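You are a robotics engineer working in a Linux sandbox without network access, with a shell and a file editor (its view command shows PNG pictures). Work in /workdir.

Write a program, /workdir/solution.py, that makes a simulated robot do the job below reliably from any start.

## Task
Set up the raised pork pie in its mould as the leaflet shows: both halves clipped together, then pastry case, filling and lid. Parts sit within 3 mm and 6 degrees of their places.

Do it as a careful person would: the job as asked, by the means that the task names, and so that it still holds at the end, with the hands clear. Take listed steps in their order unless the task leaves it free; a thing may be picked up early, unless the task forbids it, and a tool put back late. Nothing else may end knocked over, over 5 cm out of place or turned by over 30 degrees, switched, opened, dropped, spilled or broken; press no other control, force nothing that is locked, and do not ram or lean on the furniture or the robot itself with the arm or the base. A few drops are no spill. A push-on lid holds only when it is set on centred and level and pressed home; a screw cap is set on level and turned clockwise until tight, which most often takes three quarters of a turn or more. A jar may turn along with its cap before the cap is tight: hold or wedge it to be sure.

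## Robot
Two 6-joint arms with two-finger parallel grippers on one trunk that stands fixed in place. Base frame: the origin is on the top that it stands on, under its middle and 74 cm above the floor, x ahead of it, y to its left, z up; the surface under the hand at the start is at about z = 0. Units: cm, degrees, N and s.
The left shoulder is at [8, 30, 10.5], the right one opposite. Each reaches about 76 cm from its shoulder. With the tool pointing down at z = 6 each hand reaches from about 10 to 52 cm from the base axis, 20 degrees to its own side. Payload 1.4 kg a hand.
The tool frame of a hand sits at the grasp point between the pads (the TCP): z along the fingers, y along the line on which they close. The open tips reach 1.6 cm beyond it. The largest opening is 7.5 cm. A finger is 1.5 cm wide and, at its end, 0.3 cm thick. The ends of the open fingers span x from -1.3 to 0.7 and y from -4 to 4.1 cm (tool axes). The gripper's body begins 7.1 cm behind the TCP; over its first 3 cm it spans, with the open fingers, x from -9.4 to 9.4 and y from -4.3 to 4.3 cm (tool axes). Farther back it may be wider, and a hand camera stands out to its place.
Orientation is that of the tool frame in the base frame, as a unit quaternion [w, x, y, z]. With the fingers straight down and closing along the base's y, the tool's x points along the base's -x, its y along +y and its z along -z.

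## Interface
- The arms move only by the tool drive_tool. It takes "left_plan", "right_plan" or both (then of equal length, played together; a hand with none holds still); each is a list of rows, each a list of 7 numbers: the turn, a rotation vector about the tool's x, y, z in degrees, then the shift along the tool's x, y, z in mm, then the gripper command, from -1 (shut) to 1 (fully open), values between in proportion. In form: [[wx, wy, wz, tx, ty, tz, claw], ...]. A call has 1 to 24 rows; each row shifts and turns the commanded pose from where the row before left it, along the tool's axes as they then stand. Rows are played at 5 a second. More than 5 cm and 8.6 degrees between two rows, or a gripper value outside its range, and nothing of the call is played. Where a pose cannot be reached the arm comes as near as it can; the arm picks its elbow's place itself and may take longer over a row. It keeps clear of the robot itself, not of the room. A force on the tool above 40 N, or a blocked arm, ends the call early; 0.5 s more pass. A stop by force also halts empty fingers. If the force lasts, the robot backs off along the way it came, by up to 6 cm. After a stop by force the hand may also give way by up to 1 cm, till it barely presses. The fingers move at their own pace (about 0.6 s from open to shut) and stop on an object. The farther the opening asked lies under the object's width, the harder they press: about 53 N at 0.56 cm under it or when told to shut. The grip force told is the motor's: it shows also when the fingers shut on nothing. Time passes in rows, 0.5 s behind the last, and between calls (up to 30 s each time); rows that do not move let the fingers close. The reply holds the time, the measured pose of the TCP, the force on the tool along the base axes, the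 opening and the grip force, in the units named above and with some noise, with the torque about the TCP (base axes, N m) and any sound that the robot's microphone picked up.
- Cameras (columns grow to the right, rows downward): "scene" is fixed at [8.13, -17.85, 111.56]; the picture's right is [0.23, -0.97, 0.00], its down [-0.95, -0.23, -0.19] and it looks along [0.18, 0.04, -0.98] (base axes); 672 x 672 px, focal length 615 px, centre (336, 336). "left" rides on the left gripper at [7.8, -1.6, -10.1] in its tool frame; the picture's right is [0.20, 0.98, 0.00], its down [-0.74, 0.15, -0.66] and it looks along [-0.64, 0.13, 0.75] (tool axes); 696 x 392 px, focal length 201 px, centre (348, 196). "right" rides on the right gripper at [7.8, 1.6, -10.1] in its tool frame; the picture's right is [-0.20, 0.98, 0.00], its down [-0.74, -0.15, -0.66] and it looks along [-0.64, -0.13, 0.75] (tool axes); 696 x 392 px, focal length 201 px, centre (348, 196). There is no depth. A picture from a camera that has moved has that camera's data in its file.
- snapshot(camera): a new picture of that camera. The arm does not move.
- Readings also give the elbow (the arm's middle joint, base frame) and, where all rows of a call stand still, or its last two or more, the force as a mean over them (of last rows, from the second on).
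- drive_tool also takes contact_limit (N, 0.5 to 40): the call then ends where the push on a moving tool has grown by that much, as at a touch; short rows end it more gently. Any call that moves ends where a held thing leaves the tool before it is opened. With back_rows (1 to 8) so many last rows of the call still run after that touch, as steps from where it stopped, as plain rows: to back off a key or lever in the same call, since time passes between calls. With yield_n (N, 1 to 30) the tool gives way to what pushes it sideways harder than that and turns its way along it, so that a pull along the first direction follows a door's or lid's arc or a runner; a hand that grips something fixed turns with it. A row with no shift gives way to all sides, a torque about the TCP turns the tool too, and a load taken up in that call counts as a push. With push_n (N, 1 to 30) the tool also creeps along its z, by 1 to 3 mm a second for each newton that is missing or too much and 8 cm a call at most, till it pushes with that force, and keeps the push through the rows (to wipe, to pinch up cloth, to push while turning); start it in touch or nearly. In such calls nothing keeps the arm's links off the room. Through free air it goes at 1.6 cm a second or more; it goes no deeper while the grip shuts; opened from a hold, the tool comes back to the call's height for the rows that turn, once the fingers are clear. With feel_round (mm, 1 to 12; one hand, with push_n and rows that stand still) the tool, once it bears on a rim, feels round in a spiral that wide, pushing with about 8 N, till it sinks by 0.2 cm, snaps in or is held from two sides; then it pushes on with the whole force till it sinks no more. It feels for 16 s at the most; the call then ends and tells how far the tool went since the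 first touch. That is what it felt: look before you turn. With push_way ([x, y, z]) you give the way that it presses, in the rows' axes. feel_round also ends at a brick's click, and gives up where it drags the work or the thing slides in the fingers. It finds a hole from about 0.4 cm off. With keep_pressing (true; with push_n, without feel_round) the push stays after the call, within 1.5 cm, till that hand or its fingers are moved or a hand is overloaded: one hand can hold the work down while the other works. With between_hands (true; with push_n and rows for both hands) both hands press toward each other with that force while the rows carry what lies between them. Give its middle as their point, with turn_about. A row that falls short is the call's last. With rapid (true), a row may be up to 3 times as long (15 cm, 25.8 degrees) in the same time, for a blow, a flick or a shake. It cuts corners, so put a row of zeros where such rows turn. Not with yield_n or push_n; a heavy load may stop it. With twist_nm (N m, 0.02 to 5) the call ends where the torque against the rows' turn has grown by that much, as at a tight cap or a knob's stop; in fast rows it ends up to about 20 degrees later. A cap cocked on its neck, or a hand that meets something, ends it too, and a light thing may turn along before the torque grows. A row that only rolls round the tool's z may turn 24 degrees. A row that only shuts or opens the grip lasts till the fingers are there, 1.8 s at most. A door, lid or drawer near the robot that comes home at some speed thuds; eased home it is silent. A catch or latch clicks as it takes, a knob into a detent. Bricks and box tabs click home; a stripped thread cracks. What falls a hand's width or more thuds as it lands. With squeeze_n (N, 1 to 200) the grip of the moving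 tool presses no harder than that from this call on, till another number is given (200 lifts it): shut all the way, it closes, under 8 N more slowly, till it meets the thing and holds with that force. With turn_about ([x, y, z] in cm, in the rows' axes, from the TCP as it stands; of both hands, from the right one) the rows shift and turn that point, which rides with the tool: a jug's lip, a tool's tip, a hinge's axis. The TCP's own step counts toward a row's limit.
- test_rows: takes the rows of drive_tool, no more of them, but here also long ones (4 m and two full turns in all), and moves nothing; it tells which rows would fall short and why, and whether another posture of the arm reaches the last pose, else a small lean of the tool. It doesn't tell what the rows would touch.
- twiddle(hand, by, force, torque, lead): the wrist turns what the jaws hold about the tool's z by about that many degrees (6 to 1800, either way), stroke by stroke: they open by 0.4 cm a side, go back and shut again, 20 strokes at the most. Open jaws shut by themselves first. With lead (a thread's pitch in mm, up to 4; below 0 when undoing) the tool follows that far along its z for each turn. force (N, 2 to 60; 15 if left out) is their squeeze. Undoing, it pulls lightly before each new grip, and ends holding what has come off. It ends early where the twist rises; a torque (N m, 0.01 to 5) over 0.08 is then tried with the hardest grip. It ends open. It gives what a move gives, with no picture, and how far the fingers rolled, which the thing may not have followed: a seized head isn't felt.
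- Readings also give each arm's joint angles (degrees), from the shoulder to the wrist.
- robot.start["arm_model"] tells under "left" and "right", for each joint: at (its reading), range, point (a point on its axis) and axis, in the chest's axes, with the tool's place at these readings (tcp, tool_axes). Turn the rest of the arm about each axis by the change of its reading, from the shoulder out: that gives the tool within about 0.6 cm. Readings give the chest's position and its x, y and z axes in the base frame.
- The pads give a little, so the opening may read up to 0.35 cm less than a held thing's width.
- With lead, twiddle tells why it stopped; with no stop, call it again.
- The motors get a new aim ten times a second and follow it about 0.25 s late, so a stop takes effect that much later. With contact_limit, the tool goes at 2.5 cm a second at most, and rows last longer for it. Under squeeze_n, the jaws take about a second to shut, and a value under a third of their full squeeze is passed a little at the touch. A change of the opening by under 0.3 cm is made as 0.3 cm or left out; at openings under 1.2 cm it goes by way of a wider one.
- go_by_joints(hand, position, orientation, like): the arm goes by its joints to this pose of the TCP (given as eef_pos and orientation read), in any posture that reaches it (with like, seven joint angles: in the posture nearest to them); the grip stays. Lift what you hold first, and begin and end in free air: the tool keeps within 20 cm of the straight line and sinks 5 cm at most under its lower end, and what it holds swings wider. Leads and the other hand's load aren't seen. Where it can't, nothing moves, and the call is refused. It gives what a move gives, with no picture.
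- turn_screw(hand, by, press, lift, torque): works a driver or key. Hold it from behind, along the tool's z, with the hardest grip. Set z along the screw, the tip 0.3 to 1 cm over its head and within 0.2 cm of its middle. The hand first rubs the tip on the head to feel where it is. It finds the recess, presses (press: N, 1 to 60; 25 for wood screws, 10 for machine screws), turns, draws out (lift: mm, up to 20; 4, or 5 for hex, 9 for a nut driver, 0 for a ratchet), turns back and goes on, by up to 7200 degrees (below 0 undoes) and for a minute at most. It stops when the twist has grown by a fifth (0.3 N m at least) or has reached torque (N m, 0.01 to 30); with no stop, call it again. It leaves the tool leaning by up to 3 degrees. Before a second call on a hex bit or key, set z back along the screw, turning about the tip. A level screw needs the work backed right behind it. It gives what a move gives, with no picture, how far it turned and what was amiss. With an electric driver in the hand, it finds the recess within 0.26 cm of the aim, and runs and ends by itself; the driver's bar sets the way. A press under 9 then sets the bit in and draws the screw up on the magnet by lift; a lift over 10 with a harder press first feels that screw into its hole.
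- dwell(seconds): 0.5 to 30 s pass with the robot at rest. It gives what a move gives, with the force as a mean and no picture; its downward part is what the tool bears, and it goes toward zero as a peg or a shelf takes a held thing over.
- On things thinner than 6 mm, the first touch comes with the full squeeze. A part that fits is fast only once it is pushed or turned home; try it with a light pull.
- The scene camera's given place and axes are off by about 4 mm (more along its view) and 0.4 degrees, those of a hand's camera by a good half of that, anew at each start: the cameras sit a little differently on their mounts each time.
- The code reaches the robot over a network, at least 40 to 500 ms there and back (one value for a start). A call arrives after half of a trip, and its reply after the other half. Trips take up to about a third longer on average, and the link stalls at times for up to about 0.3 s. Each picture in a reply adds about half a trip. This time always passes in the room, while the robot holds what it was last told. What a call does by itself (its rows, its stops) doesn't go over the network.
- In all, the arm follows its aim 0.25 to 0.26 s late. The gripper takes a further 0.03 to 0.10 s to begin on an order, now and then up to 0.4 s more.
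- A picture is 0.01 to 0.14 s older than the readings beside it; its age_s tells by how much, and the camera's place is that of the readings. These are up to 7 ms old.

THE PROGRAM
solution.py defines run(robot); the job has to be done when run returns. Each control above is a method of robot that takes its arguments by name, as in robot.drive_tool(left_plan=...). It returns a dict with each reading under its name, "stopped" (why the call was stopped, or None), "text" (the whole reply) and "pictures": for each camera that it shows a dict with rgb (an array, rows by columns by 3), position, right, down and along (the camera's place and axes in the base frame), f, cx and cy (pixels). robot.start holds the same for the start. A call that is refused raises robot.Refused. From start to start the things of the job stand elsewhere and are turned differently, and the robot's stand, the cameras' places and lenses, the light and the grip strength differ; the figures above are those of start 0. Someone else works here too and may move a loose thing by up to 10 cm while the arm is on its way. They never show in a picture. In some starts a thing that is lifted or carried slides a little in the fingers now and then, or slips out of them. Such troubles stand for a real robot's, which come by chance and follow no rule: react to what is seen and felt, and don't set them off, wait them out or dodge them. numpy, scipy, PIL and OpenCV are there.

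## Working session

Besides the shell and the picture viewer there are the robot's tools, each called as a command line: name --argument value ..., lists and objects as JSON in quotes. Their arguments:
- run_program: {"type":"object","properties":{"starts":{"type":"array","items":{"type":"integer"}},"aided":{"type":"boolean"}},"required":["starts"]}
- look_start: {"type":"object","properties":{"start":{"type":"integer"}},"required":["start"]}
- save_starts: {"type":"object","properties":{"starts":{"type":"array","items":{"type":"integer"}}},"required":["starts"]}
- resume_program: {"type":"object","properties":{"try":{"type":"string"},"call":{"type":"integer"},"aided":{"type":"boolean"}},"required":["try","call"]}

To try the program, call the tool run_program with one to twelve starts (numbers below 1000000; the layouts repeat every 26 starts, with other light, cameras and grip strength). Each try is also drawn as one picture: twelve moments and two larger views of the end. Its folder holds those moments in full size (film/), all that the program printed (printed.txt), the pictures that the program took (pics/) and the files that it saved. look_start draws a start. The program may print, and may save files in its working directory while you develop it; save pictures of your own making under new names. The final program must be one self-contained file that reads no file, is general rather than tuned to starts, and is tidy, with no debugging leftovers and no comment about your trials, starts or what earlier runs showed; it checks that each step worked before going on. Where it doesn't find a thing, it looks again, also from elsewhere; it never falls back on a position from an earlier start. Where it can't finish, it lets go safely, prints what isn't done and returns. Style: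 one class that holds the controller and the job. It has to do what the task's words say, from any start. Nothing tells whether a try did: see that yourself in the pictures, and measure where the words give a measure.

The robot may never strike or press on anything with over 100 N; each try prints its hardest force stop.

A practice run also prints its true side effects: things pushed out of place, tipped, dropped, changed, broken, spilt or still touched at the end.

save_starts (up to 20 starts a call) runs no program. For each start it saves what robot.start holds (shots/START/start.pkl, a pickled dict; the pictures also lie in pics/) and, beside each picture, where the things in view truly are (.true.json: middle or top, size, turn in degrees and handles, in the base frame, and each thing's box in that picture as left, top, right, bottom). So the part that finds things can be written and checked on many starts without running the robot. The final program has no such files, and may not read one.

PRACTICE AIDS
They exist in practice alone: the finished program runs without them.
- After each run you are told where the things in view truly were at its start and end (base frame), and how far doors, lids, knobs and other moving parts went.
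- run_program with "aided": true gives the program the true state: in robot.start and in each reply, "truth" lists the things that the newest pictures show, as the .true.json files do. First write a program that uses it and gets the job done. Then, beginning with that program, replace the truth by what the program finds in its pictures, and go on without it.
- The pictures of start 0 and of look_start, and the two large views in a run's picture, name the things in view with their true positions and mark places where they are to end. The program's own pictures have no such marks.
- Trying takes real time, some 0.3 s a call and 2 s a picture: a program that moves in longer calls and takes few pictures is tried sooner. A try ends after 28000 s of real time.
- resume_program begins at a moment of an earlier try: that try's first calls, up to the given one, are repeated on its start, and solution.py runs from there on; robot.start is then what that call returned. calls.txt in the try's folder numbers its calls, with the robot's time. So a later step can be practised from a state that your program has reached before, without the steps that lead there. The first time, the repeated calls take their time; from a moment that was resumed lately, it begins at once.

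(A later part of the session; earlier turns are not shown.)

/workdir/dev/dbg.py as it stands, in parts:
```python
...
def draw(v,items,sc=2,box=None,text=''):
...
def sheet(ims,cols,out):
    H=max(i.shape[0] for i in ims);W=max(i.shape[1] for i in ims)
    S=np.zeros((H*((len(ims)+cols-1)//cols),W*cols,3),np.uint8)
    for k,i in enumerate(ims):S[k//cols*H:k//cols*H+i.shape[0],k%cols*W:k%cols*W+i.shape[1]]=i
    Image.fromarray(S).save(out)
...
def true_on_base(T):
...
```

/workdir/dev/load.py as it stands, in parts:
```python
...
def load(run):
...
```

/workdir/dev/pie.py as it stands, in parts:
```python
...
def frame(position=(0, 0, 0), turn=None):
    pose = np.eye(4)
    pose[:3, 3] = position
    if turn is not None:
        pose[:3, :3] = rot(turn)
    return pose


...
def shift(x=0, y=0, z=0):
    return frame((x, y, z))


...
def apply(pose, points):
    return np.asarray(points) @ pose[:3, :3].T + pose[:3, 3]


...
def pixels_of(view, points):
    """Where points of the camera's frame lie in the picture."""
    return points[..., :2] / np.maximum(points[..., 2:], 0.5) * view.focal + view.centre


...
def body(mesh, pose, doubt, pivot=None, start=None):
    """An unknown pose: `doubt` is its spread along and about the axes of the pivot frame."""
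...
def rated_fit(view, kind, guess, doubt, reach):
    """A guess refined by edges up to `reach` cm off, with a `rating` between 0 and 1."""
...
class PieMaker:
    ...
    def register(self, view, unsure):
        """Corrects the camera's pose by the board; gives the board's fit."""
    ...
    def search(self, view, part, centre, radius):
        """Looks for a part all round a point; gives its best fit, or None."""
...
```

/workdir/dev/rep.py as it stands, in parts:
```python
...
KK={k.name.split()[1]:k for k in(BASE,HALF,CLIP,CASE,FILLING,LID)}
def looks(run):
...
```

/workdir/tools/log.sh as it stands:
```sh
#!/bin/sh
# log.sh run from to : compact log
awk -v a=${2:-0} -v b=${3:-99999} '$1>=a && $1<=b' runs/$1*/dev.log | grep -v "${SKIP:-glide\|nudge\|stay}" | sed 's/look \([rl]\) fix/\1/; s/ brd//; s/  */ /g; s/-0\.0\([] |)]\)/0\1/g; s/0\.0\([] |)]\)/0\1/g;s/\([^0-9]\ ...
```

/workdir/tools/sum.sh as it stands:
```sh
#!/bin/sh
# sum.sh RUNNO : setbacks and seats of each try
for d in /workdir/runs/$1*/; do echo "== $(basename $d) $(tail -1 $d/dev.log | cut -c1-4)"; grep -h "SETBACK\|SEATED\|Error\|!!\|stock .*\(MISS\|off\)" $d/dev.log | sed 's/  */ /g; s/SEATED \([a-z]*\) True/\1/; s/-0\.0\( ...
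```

View /tmp/m.png

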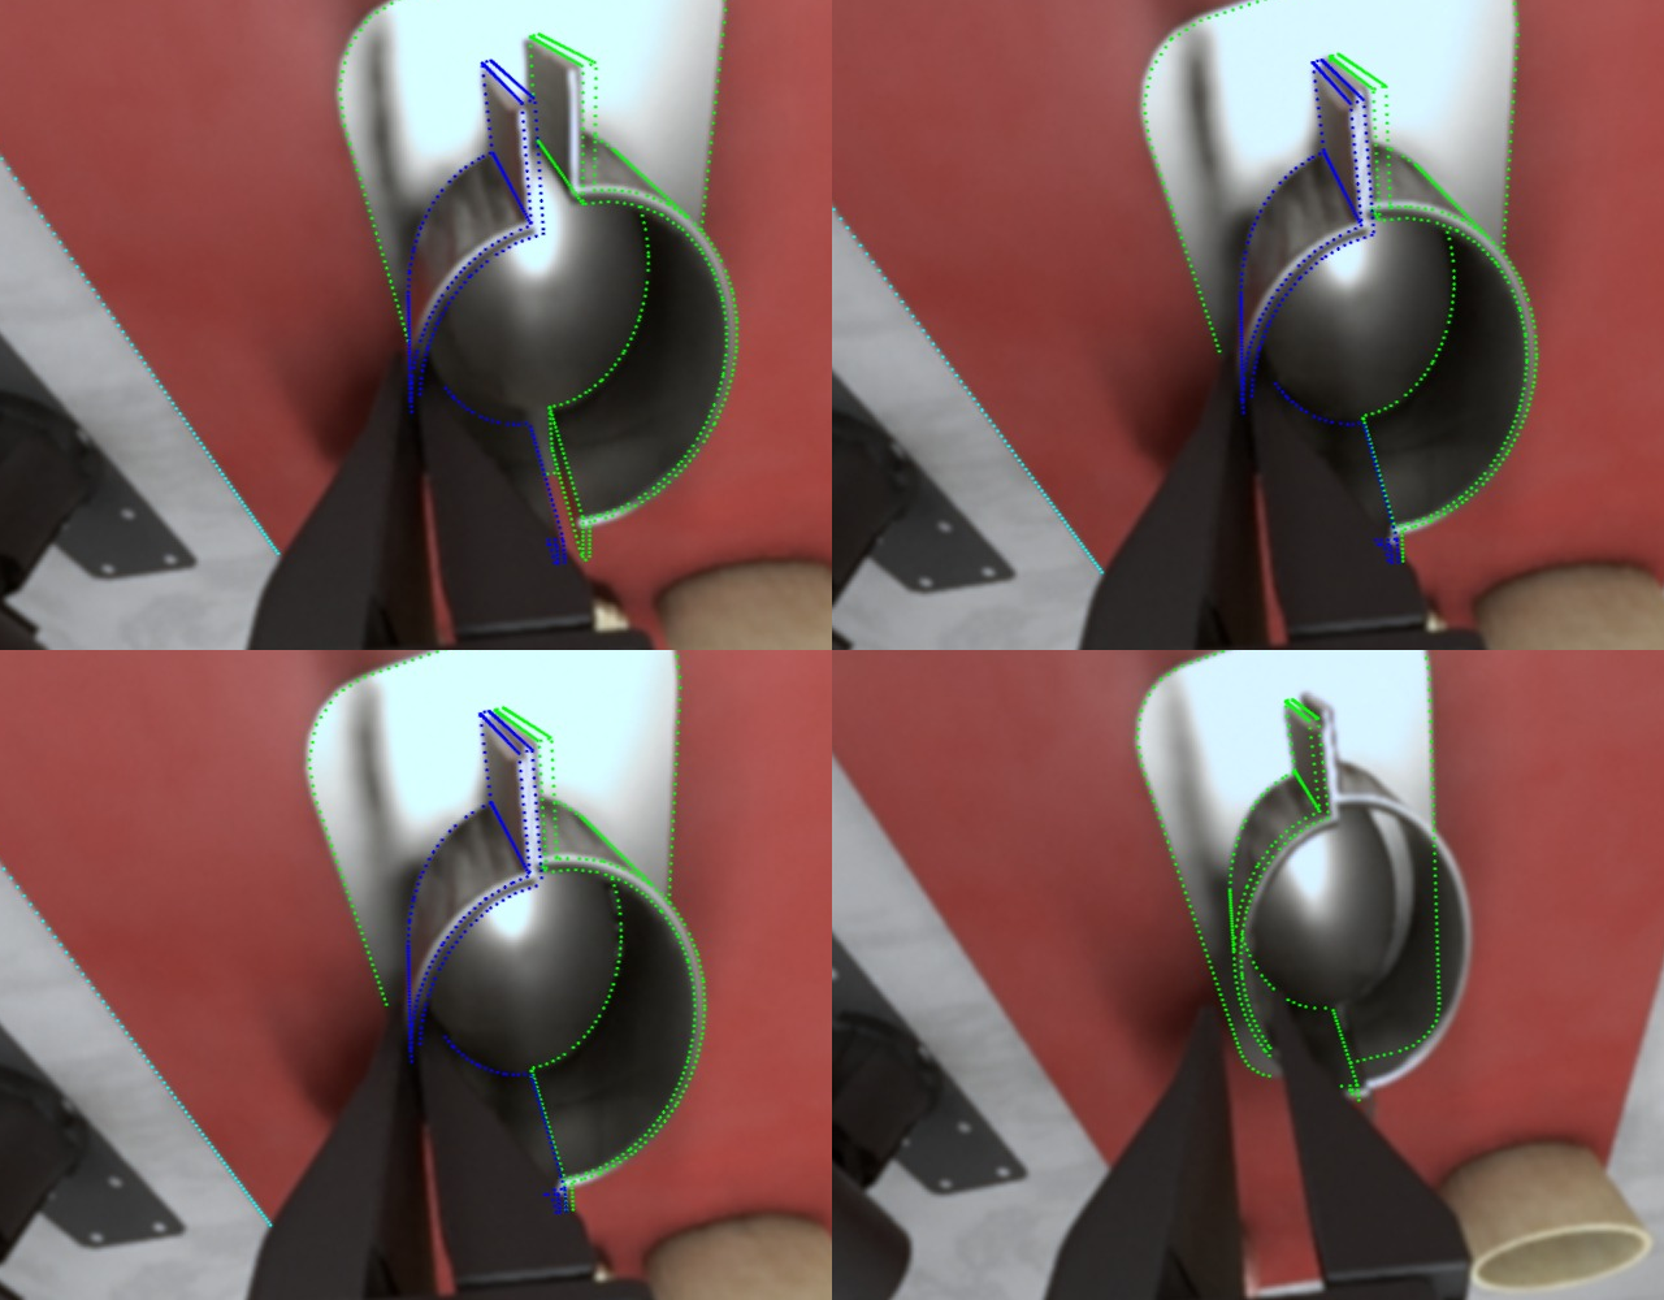

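```bash
cd /workdir; tools/sum.sh 026 | awk '/== 026_start2/,/== 026_start3/' | head -40; tools/log.sh 026_start2 60 330 | cut -c1-170 | awk 'NR%1==0' | grep -v "^[0-9 ]* r .* half .*half" | head -100
```

```text
== 026_start2 448 
 7 stock filling MISSING
 34 half s.61 .12 .3 [.12 -.03 .30|-.1 -.1 179.7] T (0 -.05 0 0/0)
 38 stock filling MISSING
 66 half s.56 .08 .1 [.09 -.01 .30|.1 0 0] T (0 -.05 0 0/0) (.1 -.05 0 0/0)
 70 stock filling MISSING
 86 SETBACK  row 5 (right hand): the held thing left the tool
 91 stock filling MISSING
131 clip s.61 .24 .4 [5.91 .01 .30|0 0 .4] T (-.15 0 0 1/0)
135 stock filling MISSING
175 SETBACK the mould clip cannot be lined up
189 stock filling MISSING
230 clip s.54 .03 3.7 [-6.18 .02 .30|-.1 -.1 176.3] T (-.05 -.19 0 0/0) (-.05 -.01 0 -1/0)
234 stock filling MISSING
268 case s.65 .18 .3 [-.14 -.10 .70|-.1 -.1 179.7] T (-.1 -.1 0 0/0)
272 stock filling MISSING
275 stock filling MISSING
278 stock filling MISSING
287 SETBACK the pork filling cannot be reached
291 stock filling MISSING
294 stock filling MISSING
297 stock filling MISSING
300 stock filling MISSING
305 stock filling MISSING
308 stock filling MISSING
311 stock filling MISSING
312 SETBACK the pork filling is not in sight
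315 stock filling MISSING
318 stock filling MISSING
321 stock filling MISSING
337 SETBACK  row 11 (right hand): the held thing left the tool
342 stock filling MISSING
345 stock filling MISSING
348 stock filling MISSING
410 filling s.33 .36 1.5 [-.26 -.25 1.20|0 0 178.5] T (-.19 -.3 .1 -3/0)
445 lid s.55 .14 1.1 [.00 -.14 5.60|.1 -.1 -1.1] TRUE hal(-.17 -.05 0 -1/0) hal(-.03 .05 0 -1/0) cli(-.05 -.19 0 -1/0) cli(-.05 .09 0 -1/0) cas(-.1 -.2 0 -1/0) fil(-.19 -.3 .1 -3/0) lid(0 -.1 .1 -1/0)
== 026_start3 238 
 62 r .10 .91 held .50 at [.04 .05 .47|-.3 -.8 -.3] e(0 .1 0 -0 1/1) Fz-1.0 SLID[-.00 .00 .00|0 0 0] base .80/.5[-.03 -.03 0] half .46/.8[.10 -.02 -179.7]
 64 fingers 1.44 -> 1.43 .1 N
 66 r .09 .91 base .79/.5[-.05 -.03 .2] e(0 .1 -.1 0 0/0)
 66 SEATED half True s.56 .08 .1 [.09 -.01 .30|.1 0 0] TRUE hal(0 -.05 0 0/0) hal(.1 -.05 0 0/0)
 70 stock filling MISSING
 70 take clip right 3.7 [.78 -.00 5.30|0 0 180] [ 57. -6. 123. 63. -. -34.]
 74 r .75 .86
 74 inspect clip .62 [-13.04 -9.34 1.50|0 0 -5.0] e(.2 0 0 -5 0/0)
 74 take clip right 3.7 [.78 -.00 5.30|0 0 180] [ 56. -5. 122. 63. . -29.]
 76 r .10 .86 clip .54/1.0[-13.06 -9.35 -6.0] e(.1 .1 0 -6 0/0)
 78 r .13 .86 clip .53/1.0[-13.06 -9.37 -2.1] e(.1 .1 0 -2 0/0)
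 80 r .07 .86 clip .56/1.0[-13.02 -9.36 -2.3] e(.1 0 0 -2 0/0)
 81 fingers 0 -> 1.16 57.8 N
 83 r .14 .86 held .67 at [-13.12 -9.28 2.91|-.6 .3 -2.6] e(.1 .1 -.1 -1 1/1) Fz-1.4 SLID[.00 .00 .00|0 0 0]
 86 SETBACK a move was stopped: stopped in row 5 (right hand): the held thing left the tool; the commanded pose is now the measured one
 87 fingers 1.2 -> 1.19 0 N
 91 stock filling MISSING
 91 take clip right 3.8 [.61 -.00 5.38|15.7 0 179.3] [ 31. 1. 116. 59. 9. 62.]
 94 r .36 .89
 94 inspect clip .64 [-11.14 .31 1.50|0 0 -125.3] e(0 0 0 -1 0/0)
 94 take clip right 3.8 [.61 -.00 5.38|15.7 0 179.3] [ 31. 1. 115. 60. 9. 66.]
 96 r .06 .88 clip .64/1.0[-11.14 .31 -125.5] e(0 0 0 -1 0/0)
 98 r .04 .88 clip .60/1.0[-11.13 .31 -125.3] e(0 0 0 -1 0/0)
 99 r .00 .89 clip .60/1.0[-11.13 .31 -125.5] e(0 0 0 -2 0/0)
100 fingers 0 -> 1.16 57.8 N
102 r .10 .88 held .69 at [-10.98 .22 2.72|1.2 -1.2 -125.5] e(.1 0 0 -0 1/1) Fz-.8 SLID[-.00 .00 .00|0 0 0]
129 fingers 2.4 -> 2.45 0 N
131 r .08 .88 base .78/.7[-.09 -.03 0] e(0 .1 -.1 -0 0/0)
131 SEATED clip True s.61 .24 .4 [5.91 .01 .30|0 0 .4] TRUE hal(0 -.15 0 1/0) hal(-.1 .05 0 1/0) cli(-.15 0 0 1/0)
135 stock filling MISSING
135 take clip right 3.0 [-.61 .00 5.38|0 -10 0] [-38. -25. 135. 63. 8. 54.]
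138 r 1.15 .86
138 inspect clip .47 [13.05 -9.45 1.50|0 0 -1.3] e(0 0 0 -1 0/0)
138 take clip right 3.0 [-.61 .00 5.38|0 -10 0] [-38. -25. 135. 63. 8. 53.]
140 r .03 .85 clip .48/1.0[13.03 -9.49 -2.6] e(0 0 0 -3 0/0)
142 r .09 .81 clip .48/1.0[13.01 -9.48 -1.4] e(0 0 0 -1 0/0)
143 r .02 .80 clip .46/1.0[12.99 -9.47 -.8] e(0 0 0 -1 0/0)
144 fingers 0 -> 1.16 57.7 N
146 r .06 .84 held .44 at [12.97 -9.58 2.96|-.7 .3 -2.7] e(0 0 0 0 1/1) Fz-.5 SLID[.00 .00 -.00|0 0 0]
175 SETBACK the mould clip cannot be lined up
180 r .46 .87 held .54 at [-23.26 9.16 1.21|.1 -3.0 89.7] e(-.1 0 .1 -0 3/2) Fz-.7 SLID[.16 .00 .78|0 -4.0 0]
182 r .09 .87 held .51 at [-23.92 9.44 1.06|.6 -.4 89.9] e(0 -.1 .1 -1 1/1) Fz-1.7 SLID[.00 .00 .00|0 0 0]
184 fingers 2.4 -> 2.41 .1 N
189 stock filling MISSING
189 take clip right 3.0 [-.48 .00 5.40|0 -20 0] [43. 26. 85. 54. 13. 41.]
193 r .44 .86
193 inspect clip .55 [-23.96 9.22 1.50|0 0 88.0] e(-.1 0 0 -3 0/0)
193 take clip right 3.0 [-.48 .00 5.40|0 -20 0] [43. 26. 84. 55. 14. 43.]
195 r .26 .86 clip .54/1.0[-23.98 9.17 88.7] e(-.1 0 0 -2 0/0)
197 r .10 .86 clip .59/1.0[-23.97 9.17 89.5] e(-.1 0 0 -2 0/0)
198 r .00 .86 clip .60/1.0[-23.97 9.19 89.5] e(-.1 0 0 -2 0/0)
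199 fingers 0 -> 1.16 57.8 N
201 r .06 .86 held .60 at [-23.84 9.08 2.46|-1.2 -.3 88.5] e(-.1 -.1 .1 -0 1/1) Fz-.7 SLID[.00 .00 -.00|0 0 0]
228 fingers 2.4 -> 2.45 .1 N
230 r .06 .91 base .72/.2[.02 .08 -.7] e(0 0 -.1 0 0/0)
230 SEATED clip True s.54 .03 3.7 [-6.18 .02 .30|-.1 -.1 176.3] TRUE hal(-.17 -.05 0 -1/0) hal(.07 -.05 0 -1/0) cli(-.05 -.19 0 0/0) cli(-.05 -.01 0 -1/0)
234 stock filling MISSING
234 take case right 3.3 [-.52 .00 5.78|0 -10 0] [-15. 19. 94. 58. -3. -20.]
237 r .40 .87
237 inspect case .62 [13.10 11.88 1.09|-.3 .7 97.9] e(.2 -.3 -.4 1 1/0)
237 take case right 3.3 [-.52 .00 5.78|0 -10 0] [-15. 20. 93. 59. -4. -23.]
239 r .17 .81 case .62/.9[13.25 11.91 97.5] e(.2 -.5 -.4 0 1/0)
241 r .21 .80 case .57/.9[13.41 11.99 97.0] e(.3 -.6 -.4 -0 1/0)
242 r .03 .81 case .58/.9[13.44 11.99 96.9] e(.3 -.6 -.4 -0 1/0)
243 fingers 0 -> 5.17 4.7 N
245 r .16 .88 held .57 at [13.29 11.79 2.06|-.2 1.0 98.0] e(.4 -.6 -.5 0 1/1) Fz-1.9 SLID[.00 .00 -.00|0 0 0]
266 fingers 7.2 -> 7.17 0 N
268 r .09 .91 base .80/.5[-.08 .09 -.5] e(0 .1 -.1 0 0/0)
268 SEATED case True s.65 .18 .3 [-.14 -.10 .70|-.1 -.1 179.7] TRUE hal(-.17 -.05 0 -1/0) hal(-.03 .05 0 -1/0) cli(-.05 -.19 0 -1/0) cli(-.05 .09 0 -1/0) cas(-.1 -.1 0 0/
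272 stock filling MISSING
275 stock filling MISSING
276 r 1.29 .89
278 stock filling MISSING
279 r .69 .90
281 stock
281 take filling NONE
284 r 1.66 .78
284 inspect filling .61 [15.31 -15.08 2.27|90 -.6 -.6] e(.3 -.2 0 0 90/90)
284 take filling right 5.3 [-.87 2.33 2.05|-89.0 15.7 -15.7] aside [-75. -1. 132. 69. -5. 15.]
287 r .50 .78
287 inspect filling .58 [15.21 -15.13 2.27|90 -.6 -.6] e(.2 -.1 0 0 90/90)
287 take filling NONE
287 SETBACK the pork filling cannot be reached
291 stock filling MISSING
294 stock filling MISSING
295 r .70 .89
297 stock filling MISSING
298 r .77 .90
300 stock filling MISSING
301 r .96 .89
305 stock filling MISSING
306 l .00 .00
308 stock filling MISSING
309 l .55 .78
311 stock filling MISSING
312 l .67 .80
312 SETBACK the pork filling is not in sight
315 stock filling MISSING
318 stock filling MISSING
319 r 1.38 .89
```

```bash
cd /workdir; tail -22 runs/026_start10/dev.log | cut -c1-200 | head -14; cat dev/t_held.py
```

```text
286  look r fix 0.07 brd 0.85 held 0.39 at [-6.11 0.26 5.45|-2.0 -3.0 178.9] e(-0.4 -0.1 -0.1 180 2/3) Fz2.1 SLID[0.00 -0.00 0.00|-0.0 0.0 -0.0] base 0.56/0.8[-0.43 -0.38 -0.1] half 0.22/0.7[0.02 0.12
287   nudge J2 -1.76(-0.06) J6 0.00(+0.22)
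288  look r fix 0.11 brd 0.84 held 0.43 at [-6.29 0.35 6.15|-1.1 -5.5 178.8] e(-0.4 0.0 -0.1 -179 4/3) Fz0.7 SLID[-0.00 -0.00 0.00|-0.0 -0.0 -0.0] base 0.56/0.8[-0.39 -0.37 -0.2] half 0.27/0.7[0.02 0.
289   nudge J1 -0.25(-0.01) J4 -0.56(+0.05) J6 -1.35(+0.05)
290  look r fix 0.05 brd 0.85 held 0.44 at [-6.25 0.56 6.12|-0.8 -5.8 179.8] e(-0.4 -0.0 -0.1 -179 4/3) Fz0.8 SLID[-0.00 -0.00 0.00|0.0 0.0 -0.0] base 0.55/0.8[-0.46 -0.37 -0.2] half 0.26/0.6[0.03 0.1
291   nudge J1 0.00(+0.18) J2 3.03(-1.00) J3 0.00(-0.37) J4 0.00(+0.47) J6 0.00(+0.34)
292  look r fix 0.05 brd 0.83 held 0.39 at [-6.19 0.43 5.46|-1.9 -2.9 179.6] e(-0.4 -0.0 -0.0 -179 2/3) Fz3.8 SLID[0.00 0.00 0.00|-0.0 0.0 0.0] base 0.55/0.8[-0.54 -0.37 -0.1] half 0.24/0.6[0.03 0.14 
293   nudge J1 0.00(-0.15) J2 -1.74(+0.24) J3 0.00(+0.39) J5 0.00(-0.15)
294  look r fix 0.06 brd 0.84 held 0.44 at [-6.22 0.36 5.91|-1.3 -4.2 179.6] e(-0.4 0.1 -0.1 -179 3/3) Fz-1.2 SLID[0.00 0.00 0.00|0.0 -0.0 0.0] base 0.55/0.8[-0.51 -0.37 -0.2] half 0.27/0.7[0.03 0.14 
294  SETBACK the mould clip does not go in
295   glide r 1 [ 28. -19.  19.] miss [4.18 2.14 0.36]
295  SETBACK there is no clear way
295  SETBACK there is no clear way
295  SETBACK there is no clear way
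"""replays hold episodes through check_hold; errors vs truth for recorded and new"""
from rep import *
import collections,os
for k,v in eval(os.environ.get('PLAY','{}')).items():KK[k].play=v
only=os.environ.get('ONLY');R=collections.defaultdict(list)
for run in sys.argv[1:]:
  last=None
  for c,m,h,v,T,s in looks(run):
    if not h.part or not T:last=None;continue
    k=h.part.kind;n=k.name.split()[1]
    if only and n not in only:continue
    old=h.pose@h.hold
    if last is None:last=(s['grasp'],s['grasp'])
    h.hold,h.grasp=last;ax=last[1][1,:3];w={'case':6,'filling':4.54,'lid':1.9}.get(n) if abs(ax[2])<.5 else k.mesh.size[2]
    h.mesh=squashed(k.mesh,ax,(h.width+.08)/w) if k.squeeze<10 else k.mesh
    onb=inv(m.base.pose)@old;h.sunk=n!='half' and abs(onb[0,3])<7.5 and abs(onb[1,3])<1 and onb[2,3]<PLACES[k.name][2,3]+k.mouth-.7
    m.check_hold(h,v);last=h.hold,h.grasp;row=[]
    for P in(old,h.pose@h.hold):
        e=vs_truth(m,Record(kind=k,pose=P),T)
        if not e or norm(e[0])>3:break
        t=min(e[2][1],180-e[2][1]) if tilt(P)<60 else e[2][1];row.append([*e[0],e[1],tilt(P)-t])
    else:
        R[n].append(np.array(row))
        if os.environ.get('V'):print(run,c,n,'%.2f'%h.support,np.array(row[0]).round(1),np.array(row[1]).round(1))
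for n,r in R.items():
    r=np.array(r)
    for i in(0,1):print('%8s'%n,len(r),['old','new'][i],'mean|e|',np.abs(r[:,i]).mean(0),'p90',np.percentile(np.abs(r[:,i]),90,axis=0),'bias z %.2f'%r[:,i,2].mean())
```

```bash
cd /workdir; S='s/look \([rl]\) fix/\1/; s/ brd//; s/  */ /g; s/-0\.0\([] |)]\)/0\1/g; s/0\.0\([] |)]\)/0\1/g;s/\([^0-9]\)0\./\1./g; s/ SLID\[[-.0 ]*|0 0 0\]//'; awk '$1>=146 && $1<=176' runs/026_start2/dev.log | sed "$S" | cut -c1-190; echo; awk '$1>=321 && $1<=411' runs/026_start2/dev.log | grep -v "stay" | sed "$S" | sed 's/ half .*half [^]]*\]//' | cut -c1-190
```

```text
146 r .06 .84 held .44 at [12.97 -9.58 2.96|-.7 .3 -2.7] e(0 0 0 0 1/1) Fz-.5
150 glide r 4 [ 29. -21. 14.] miss [-.03 .19 -.41]
151 r 1.60 .91 held .55 at [-5.06 1.41 6.82|1.8 1.0 -179.7] e(0 -.1 0 -1 1/1) Fz-.5 base .66/.6[-.08 -.04 0] half .55/.7[.07 -.09 -178.8] half .67/.6[.09 .02 .3]
152 glide r 1 [ 29. -21. 14.] miss [-.13 .05 -.29]
153 r .09 .91 held .56 at [-6.07 -.18 6.70|-1.1 .4 179.9] e(0 -.1 0 -1 1/1) Fz-.9 base .73/.4[-.03 .01 .4] half .64/.5[.06 -.08 -178.8] half .66/.5[.08 .01 .3]
154 glide r 1 [ 29. -21. 13.] miss [.27 .17 .05]
155 r .08 .90 held .53 at [-6.53 .25 6.09|-1.3 3.0 -178.8] e(0 -.1 0 -1 2/2) Fz-.6 base .71/.4[.01 .03 .3] half .64/.5[.06 -.08 -178.7] half .65/.5[.07 .00 .3]
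156 nudge J4 .66(+.03)
157 r .03 .91 held .53 at [-6.42 -.04 6.08|-1.0 1.8 -179.3] e(0 -.1 0 -1 1/1) Fz-1.3 base .71/.4[.00 .04 .5] half .62/.5[.07 -.08 -178.8] half .64/.5[.07 .01 .1]
158 nudge J1 .00(-.27) J2 2.99(+.44) J3 .00(+.35) J4 .00(-.16) J6 .00(-.16)
159 r .15 .91 held .51 at [-6.38 -.27 4.69|1.0 -3.2 -178.7] e(0 0 0 -1 2/2) Fz-.9 base .72/.4[.04 .04 .5] half .60/.5[.04 -.09 -178.5] half .48/.5[.08 .01 .3]
160 glide r 1 [ 29. -21. 10.] miss [ .09 .17 -.06]
161 r .10 .91 held .51 at [-6.45 -.10 3.25|0 -.1 -179.1] e(0 -.1 .1 -0 0/0) Fz-.4 base .75/.3[.00 .02 .4] half .57/.5[.03 -.08 -178.3] half .49/.5[.08 -.01 .2]
162 glide r 1 [ 29. -21. 9.] miss [ .12 .08 -.01]
163 r .08 .90 held .50 at [-6.39 -.03 1.91|-.1 -.4 -178.9] e(0 -.1 0 0 0/0) Fz0 base .68/.3[.01 .01 .2] half .38/.5[.04 -.08 -178.4] half .52/.5[.06 .01 .1]
164 glide r 1 [ 29. -21. 7.] miss [.2 .18 .11]
165 r .09 .90 held .38 at [-6.15 .10 .73|5.3 0 -179.0] e(0 -.3 .4 -0 3/0) Fz1.3 SLID[-.11 -.00 -.33|0 4.0 0] base .73/.1[.01 -.01 .2] half .39/.5[.05 -.07 -178.6] half .51/.5[.04 .02 0]
166 nudge J1 -2.72(-.06) J2 .50(-.55) J5 -2.94(-.02) J6 .00(+.27)
167 nudge J2 .57(-.26) J3 .00(-.30) J6 .54(+.11)
168 nudge J1 .00(-.18) J2 .00(+.92) J3 .42(-1.26) J4 .00(+.46) J6 -1.21(-.25)
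169 r .06 .91 held .36 at [-6.18 .39 .77|-1.5 2.7 178.8] e(0 -.3 .4 -0 2/3) Fz4.1 base .72/.1[.01 -.01 .2] half .29/.4[.07 -.08 -178.7] half .40/.5[.01 .03 -.3]
170 nudge J1 .00(+.22) J2 -3.01(-.17) J3 3.41(-.51) J4 -2.37(-.53) J6 .00(+.32)
171 nudge J2 .65(-.24) J3 .00(-.22) J4 .95(-.79)
172 nudge J2 .48(-.41) J4 .97(-.89)
173 r .12 .91 held .36 at [-6.39 .59 .76|0 -1.6 178.7] e(.2 -.2 .4 -1 1/4) Fz10.1 base .67/.1[.01 -.01 .2] half .29/.4[.07 -.08 -178.7] half .33/.5[.01 .04 -.3]
174 glide r 1 [ 29. -21. 7.] miss [.55 .18 .31]
175 r .10 .91 held .24 at [-6.35 .59 .77|.2 -1.4 179.9] e(.2 -.3 .4 -1 1/4) Fz8.0 base .75/.1[.01 -.01 .2] half .26/.4[.08 -.07 -178.8] half .36/.5[-.00 .04 -.4]
175 SETBACK the mould clip cannot be lined up
176 glide r 1 [ 29. -21. 13.] miss [-.31 -.17 -.81]

321 stock filling MISSING
322 r .75 .90
323 glide r 1 [23. -9. 20.] miss [ .15 .45 -.3 ]
324 stock
324 take filling NONE
326 glide r 1 [ 14. -48. 12.] miss [-.56 -.22 .33]
327 r 1.61 .78
327 inspect filling .64 [15.35 -15.07 2.27|90 -.8 -.8] e(.3 -.2 0 -0 90/90)
327 take filling right 5.3 [-.87 2.33 2.05|-89.0 15.7 -15.7] aside [-75. -1. 131. 69. -5. 15.]
329 glide r 3 [ 12. -41. 11.] miss [-.14 -.17 -.09]
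330 r .46 .80
330 inspect filling .58 [15.24 -15.11 2.27|90 -.6 -.6] e(.2 -.1 0 0 90/90)
330 take filling right 5.4 [-.87 2.33 2.05|-89.0 15.7 -15.7] aside [-75. -2. 132. 69. -5. 14.]
331 glide r 1 [ 12. -41. 8.] miss [ .02 -.2 -.02]
332 r .15 .78 filling .59/1.0[15.29 -15.11 -.9] e(.2 -.2 0 0 90/90)
333 glide r 1 [ 12. -41. 5.] miss [ .02 -.07 .09]
334 r .09 .84 filling .56/1.0[15.30 -15.20 -.5] e(.2 -.2 0 1 90/90)
335 r .04 .82 filling .55/1.0[15.29 -15.20 -.5] e(.1 -.2 0 1 90/90)
336 fingers 0 -> 4.05 3.4 N
337 SETBACK a move was stopped: stopped in row 11 (right hand): the held thing left the tool; the commanded pose is now the measured one
338 fingers 3.27 -> 3.26 .1 N
339 glide r 1 [ 11. -41. 12.] miss [ .01 .02 -.09]
341 glide r 3 [-11. -51. 16.] miss [-.01 .31 -.05]
342 stock filling MISSING
344 glide r 2 [ 23. -51. 20.] miss [.02 .28 .11]
345 stock filling MISSING
346 r .80 .89
347 glide r 1 [ 33. -30. 20.] miss [ .07 .23 -.34]
348 stock filling MISSING
349 r .74 .91
350 glide r 1 [23. -9. 20.] miss [ .49 .35 -.21]
351 stock
351 take filling right 6.3 [-.87 2.33 2.05|-89.0 15.7 -15.7] aside [-76. -1. 131. 69. -5. 14.]
353 glide r 2 [ 11. -41. 11.] miss [-.15 .04 .01]
354 r 1.91 .78
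354 inspect filling .54 [15.40 -15.32 2.27|90 -.6 -.6] e(0 .2 0 -1 90/90)
354 take filling right 6.4 [-.87 2.33 2.05|-89.0 15.7 -15.7] aside [-76. -1. 131. 69. -5. 14.]
355 glide r 1 [ 11. -41. 8.] miss [-.04 . -.02]
356 r .23 .77 filling .58/1.0[15.42 -15.10 -.5] e(.3 .2 0 -0 90/90)
357 glide r 1 [ 12. -41. 5.] miss [-.02 -.04 .08]
358 r .17 .84 filling .52/1.0[15.38 -15.24 -.3] e(.1 .2 0 -0 90/90)
359 r .01 .83 filling .51/1.0[15.37 -15.24 -.3] e(.1 .2 0 -0 90/90)
360 fingers 0 -> 3.94 7.6 N
361 glide r 1 [ 11. -41. 8.] miss [ .11 -.32 -.13]
362 r .04 .85 held .52 at [15.89 -15.13 3.66|90.4 0 1.5] e(.1 .3 0 0 90/90) Fz-1.4
365 glide r 3 [36. -6. 8.] miss [-.13 .2 -.54]
366 r 1.91 .91 held .48 at [-19.99 10.35 3.86|.6 39.9 162.1] e(-.9 -.5 .6 5 28/29) Fz-1.6
367 glide r 1 [36. -6. 6.] miss [ .3 .25 -.29]
368 r .19 .92 held .45 at [-21.06 8.94 1.30|2.7 42.0 164.7] e(-1.0 -.5 .4 4 29/30) Fz-.8
369 nudge J1 .00(+.22) J2 .58(-.28) J5 .00(+.21)
370 fingers 4.8 -> 4.86 .7 N
371 glide r 1 [33. -4. 5.] miss [.24 .68 .44]
372 glide r 1 [34. -3. 9.] miss [ .23 .33 -.07]
375 glide r 4 [-11. -51. 16.] miss [-.26 .51 .1 ]
376 stock
376 take filling right 3.1 [-.54 .00 4.18|0 -10 0] [ 38. 32. 78. 61. -4. -25.]
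379 glide r 4 [39. -5. 12.] miss [ .21 .08 -.31]
380 r .34 .77
380 inspect filling .70 [-21.79 9.82 1.92|-1.0 -.2 155.0] e(-.3 -.1 .4 -0 1/0)
380 take filling right 3.1 [-.54 .00 4.18|0 -10 0] [ 39. 32. 77. 62. -4. -26.]
381 glide r 1 [38. -5. 9.] miss [ .14 .03 -.24]
382 r .23 .89 filling .68/1.0[-21.76 9.77 154.5] e(-.3 -.1 .4 -1 1/0)
383 glide r 1 [38. -5. 6.] miss [.21 .07 .26]
384 r .28 .90 filling .65/1.0[-21.70 9.69 154.3] e(-.4 -.2 .4 -1 1/0)
385 nudge J2 .53(+.77) J5 -.74(-.13)
386 nudge J2 -.81(+.31)
387 nudge J2 -.36(+.41) J4 .00(-.24)
388 r .01 .90 filling .67/1.0[-21.68 9.69 153.9] e(-.4 -.2 .4 -1 1/0)
389 fingers 0 -> 4.49 3.7 N
390 glide r 1 [38. -5. 9.] miss [ .04 -.12 -.24]
391 r .14 .90 held .53 at [-21.66 9.32 3.20|-1.0 0 154.9] e(-.5 -.2 .4 -1 1/0) Fz-1.4
393 glide r 2 [ 29. -27. 13.] miss [ .04 .07 -.26]
394 r 1.02 .91 held .47 at [-.96 .43 6.69|-2.0 2.0 -179.1] e(0 -.1 -.1 -0 2/2) Fz-.5 base .83/.5[-.04 .07 -.5] case .69/.5[-.13 -.09 179.7]
395 glide r 1 [ 29. -27. 13.] miss [-.27 .05 -.16]
396 r .07 .91 held .50 at [-.17 -.45 7.66|.4 1.8 179.0] e(0 -.1 0 -1 1/1) Fz-1.7 base .79/.6[-.06 .09 -.5] case .71/.5[-.13 -.09 179.8]
397 glide r 1 [ 29. -27. 12.] miss [-.15 -.04 -.02]
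398 r .07 .91 held .49 at [-.07 -.13 6.80|-.7 2.6 -179.5] e(0 -.1 0 -1 2/2) Fz-.9 base .80/.6[-.06 .08 -.5] case .71/.5[-.12 -.10 179.8]
399 nudge J1 .00(+.23) J4 -.29(+.30) J5 .00(+.17)
400 nudge J4 -.22(-.08) J5 .17(-.19) J6 .00(+.17)
401 r .06 .91 held .48 at [-.06 .04 6.82|-.8 3.4 -179.3] e(0 -.2 0 -0 2/2) Fz-1.5 base .79/.6[-.09 .09 -.5] case .70/.5[-.12 -.10 179.9]
402 nudge J2 3.01(+.07) J3 .00(+.23)
403 r .10 .91 held .36 at [-.02 -.15 5.15|-.5 1.5 179.6] e(0 -.1 -.1 4 1/2) Fz-1.3 SLID[.08 .00 .49|0 0 0] base .79/.6[-.08 .08 -.4] case .73/.5[-.11 -.11 179.9]
404 glide r 1 [ 29. -27. 10.] miss [ .1 -.01 .12]
405 r .05 .91 held .34 at [-.04 .01 3.98|.3 -.5 -179.4] e(0 -.1 -.1 5 0/1) Fz-1.0 base .77/.6[-.05 .07 -.6] case .70/.4[-.11 -.11 179.8]
406 nudge J2 .00(-.28) J3 .00(+.37) J4 .00(-.36) J6 .79(+.46)
407 r .01 .91 held .34 at [-.04 -.08 3.93|-.3 .5 179.4] e(0 -.1 0 4 0/1) Fz-.2 base .79/.6[-.06 .07 -.4] case .69/.4[-.11 -.10 179.9]
408 fingers 5.74 -> 5.75 0 N
409 glide r 1 [ 29. -27. 14.] miss [ .19 -.01 .15]
410 r .09 .90 base .77/.6[-.07 .08 -.5] e(0 .1 -.1 1 0/0)
410 SEATED filling True s.33 .36 1.5 [-.26 -.25 1.20|0 0 178.5] TRUE hal(-.17 -.05 0 -1/0) hal(-.03 .05 0 -1/0) cli(-.05 -.19 0 -1/0) cli(-.05 .09 0 -1/0) cas(-.1 -.2 0 -1/0) fil(-.19 -.3 .1
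```

```bash
cd /workdir; grep -h "SEATED lid" runs/0[12]*/dev.log /dev/null -H | sed 's/runs\///; s/\/dev.log.*TRUE//; s/-0\.0\([] |)]\)/0\1/g; s/0\.0\([] |)]\)/0\1/g;s/\([^0-9]\)0\./\1./g' | cut -c1-200; cd dev; cat > t_rel.py <<'E'
"""true place of filling/case/lid just before and after release"""
import sys,pickle,glob,re
from dbg import *
for d in sorted(glob.glob('/workdir/runs/0[12]*')):
    try:L=open(d+'/dev.log').read().split('\n')
    except Exception:continue
    hits=[(i,l) for i,l in enumerate(L) if 'SEATED' in l and sys.argv[1] in l.split('TRUE')[0]]
    if not hits:continue
    st,calls=pickle.load(open(d+'/calls.pkl','rb'))
    for i,l in hits:
        c=int(l.split()[0]);b=[x for x in L[:i] if ' held ' in x][-1];c0=int(b.split()[0])
        f=lambda c:' '.join(x+')' for x in true_on_base(calls[c-1][2].get('truth')).split(') ') if x[:3] in sys.argv[2:])
        print(d[14:],re.search(r'at (\[.*?\])',b).group(1),f(c0),'->',f(c))
E
OMP_NUM_THREADS=1 python3 t_rel.py filling fil cas | sed 's/-0\.0\([] |)]\)/0\1/g; s/0\.0\([] |)]\)/0\1/g;s/\([^0-9]\)0\./\1./g'; python3 - <<'E'
import json
print([ (t['name'],t.get('size')) for t in json.load(open('/workdir/shots/4/pics/000_scene.true.json'))['things']])
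E
```

```text
020_start12 hal(.1 0 0 0/0) hal(.1 .1 0 0/0) cli(.1 0 0 0/0) cli(.1 .1 0 -2/0) cas(.3 0 0 -2/0) fil(.5 .1 0 -2/0) lid(.2 0 .1 1/0)
022_start0 hal(0 0 0 1/0) hal(0 -.1 0 0/0) cli(-.2 0 0 0/0) cli(0 -.2 0 0/0) cas(0 -.1 0 2/0) fil(0 -.1 0 1/0) lid(-.1 .1 .1 1/0)
024_start16 hal(0 -.05 0 0/0) hal(.1 .05 0 0/0) cli(.05 -.1 0 0/0) cli(-.05 -.1 0 0/0) cas(0 .1 0 1/0) fil(.1 .2 .1 1/0) lid(0 .1 .1 1/0)
024_start21 hal(0 .05 0 0/0) hal(.1 .15 0 1/0) cli(.05 .1 0 1/0) cli(-.15 .1 0 -1/0) cas(.2 .1 0 2/0) fil(.4 .1 .1 3/0) lid(.1 0 .1 2/0)
026_start1 hal(-.1 .05 0 -1/0) hal(-.1 -.05 0 0/0) cli(.15 0 0 -1/0) cli(-.05 .1 0 0/0) cas(-.2 0 0 0/0) fil(-.3 0 .1 1/0) lid(-.2 -.1 .1 1/0)
026_start2 hal(-.17 -.05 0 -1/0) hal(-.03 .05 0 -1/0) cli(-.05 -.19 0 -1/0) cli(-.05 .09 0 -1/0) cas(-.1 -.2 0 -1/0) fil(-.19 -.3 .1 -3/0) lid(0 -.1 .1 -1/0)
020_start12 [.13 .06 3.91|.3 -.2 -179.8] cas(.3 .1 0 -1/0) fil(.3 0 3.0 0/7)) -> cas(.3 0 0 -2/0) fil(.5 .1 .1 -2/0))
022_start0 [.00 .04 3.76|-.3 -.2 -179.3] cas(0 0 0 2/0) fil(0 0 2.5 1/1)) -> cas(0 -.1 0 2/0) fil(0 -.1 .1 1/0))
024_start16 [-.04 .06 3.93|.7 -.2 1.0] cas(0 0 0 1/0) fil(0 -.1 2.8 2/1)) -> cas(0 .1 0 1/0) fil(.1 .2 .1 1/0))
024_start21 [-.00 .08 3.98|.1 .5 -178.5] cas(.2 .1 0 2/0) fil(.3 .1 3.0 3/4)) -> cas(.2 .1 0 2/0) fil(.4 .1 .1 3/0))
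026_start1 [-.13 -.06 3.84|-.1 .3 179.6] cas(-.3 0 0 0/0) fil(-.3 0 2.5 1/1)) -> cas(-.3 0 0 0/0) fil(-.3 0 .1 1/0))
026_start2 [-.04 -.08 3.93|-.3 .5 179.4] cas(-.1 -.1 0 0/0) fil(-.1 -.1 2.8 -5/1)) -> cas(-.1 -.2 0 -1/0) fil(-.19 -.3 .1 -3/0))
[('mould half', [13.2, 3.3, 5.2]), ('mould half', [13.2, 3.3, 5.2]), ('mould clip', [1.6, 1.2, 5.6]), ('mould clip', [1.6, 1.2, 5.6]), ('pastry case', [8.8, 6.0, 5.6]), ('pork filling', [7.4, 4.6, 4.1]), ('pastry lid', [9.2, 6.4, 2.8]), ('mould base', [16.0, 9.0, 0.7]), ('red prep board', [56.0, 28.0, 3.5])]
```

```bash
cd /workdir/dev; export OMP_NUM_THREADS=1; cat > t_shape.py <<'E'
"""overlay of the model at the true pose, camera registered by the board only"""
from rep import *
ims=[]
for run,cs in eval(sys.argv[1]):
  for c,m,h,v,T,s in looks(run):
    if c not in cs:continue
    k=KK[sys.argv[2]];t=[t for t in T if t['name']==k.name][0];b=[t for t in T if 'board' in t['name']][0]
    A=m.board@inv(frame((*b['centre'][:2],0),(0,0,b['yaw'])))
    P=A@frame((*t['centre'][:2],1.5),(0,0,t['yaw']))
    v.camera=body(BOARD,v.pose,(1,1,1,3,3,3),h.pose@shift(z=-13));m.register(v,.25);v.blockers=[]
    f=rated_fit(v,k,P,FLAT,.4);g=rated_fit(v,k,f.pose,LOOSE,.4)
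    print(run,c,'cam dz %.2f'%(v.pose-s['cam'])[2,3],'flat %.2f'%f.support,(f.pose-P)[:3,3],'loose %.2f'%g.support,(g.pose-P)[:3,3])
    q=pixels_of(v,apply(inv(v.pose)@f.pose,k.mesh.middle))
    ims.append(draw(v,[(k.mesh,f.pose)],5,(max(q[0]-62,0),max(q[1]-62,0),q[0]+62,q[1]+62),f'{run} {c}'))
sheet(ims,3,'/tmp/m.png')
E
python3 t_shape.py "[('026_start1',(240,242,245)),('026_start2',(380,382,384))]" filling
```

```text
026_start1 240 cam dz 0.01 flat 0.47 [0.09 0.05 0.  ] loose 0.69 [-0.35  0.1   0.4 ]
026_start1 242 cam dz -0.00 flat 0.48 [-0.23  0.12  0.  ] loose 0.72 [-0.34  0.09  0.33]
026_start1 245 cam dz -0.00 flat 0.49 [-0.25  0.19  0.  ] loose 0.75 [-0.44  0.13  0.35]
026_start2 380 cam dz -0.40 flat 0.57 [-0.21  0.14  0.  ] loose 0.70 [-0.21  0.04  0.23]
026_start2 382 cam dz -0.02 flat 0.50 [-0.27  0.04  0.  ] loose 0.71 [-0.27 -0.12  0.36]
026_start2 384 cam dz -0.01 flat 0.47 [-0.02  0.32  0.  ] loose 0.52 [0.01 0.21 0.07]
```

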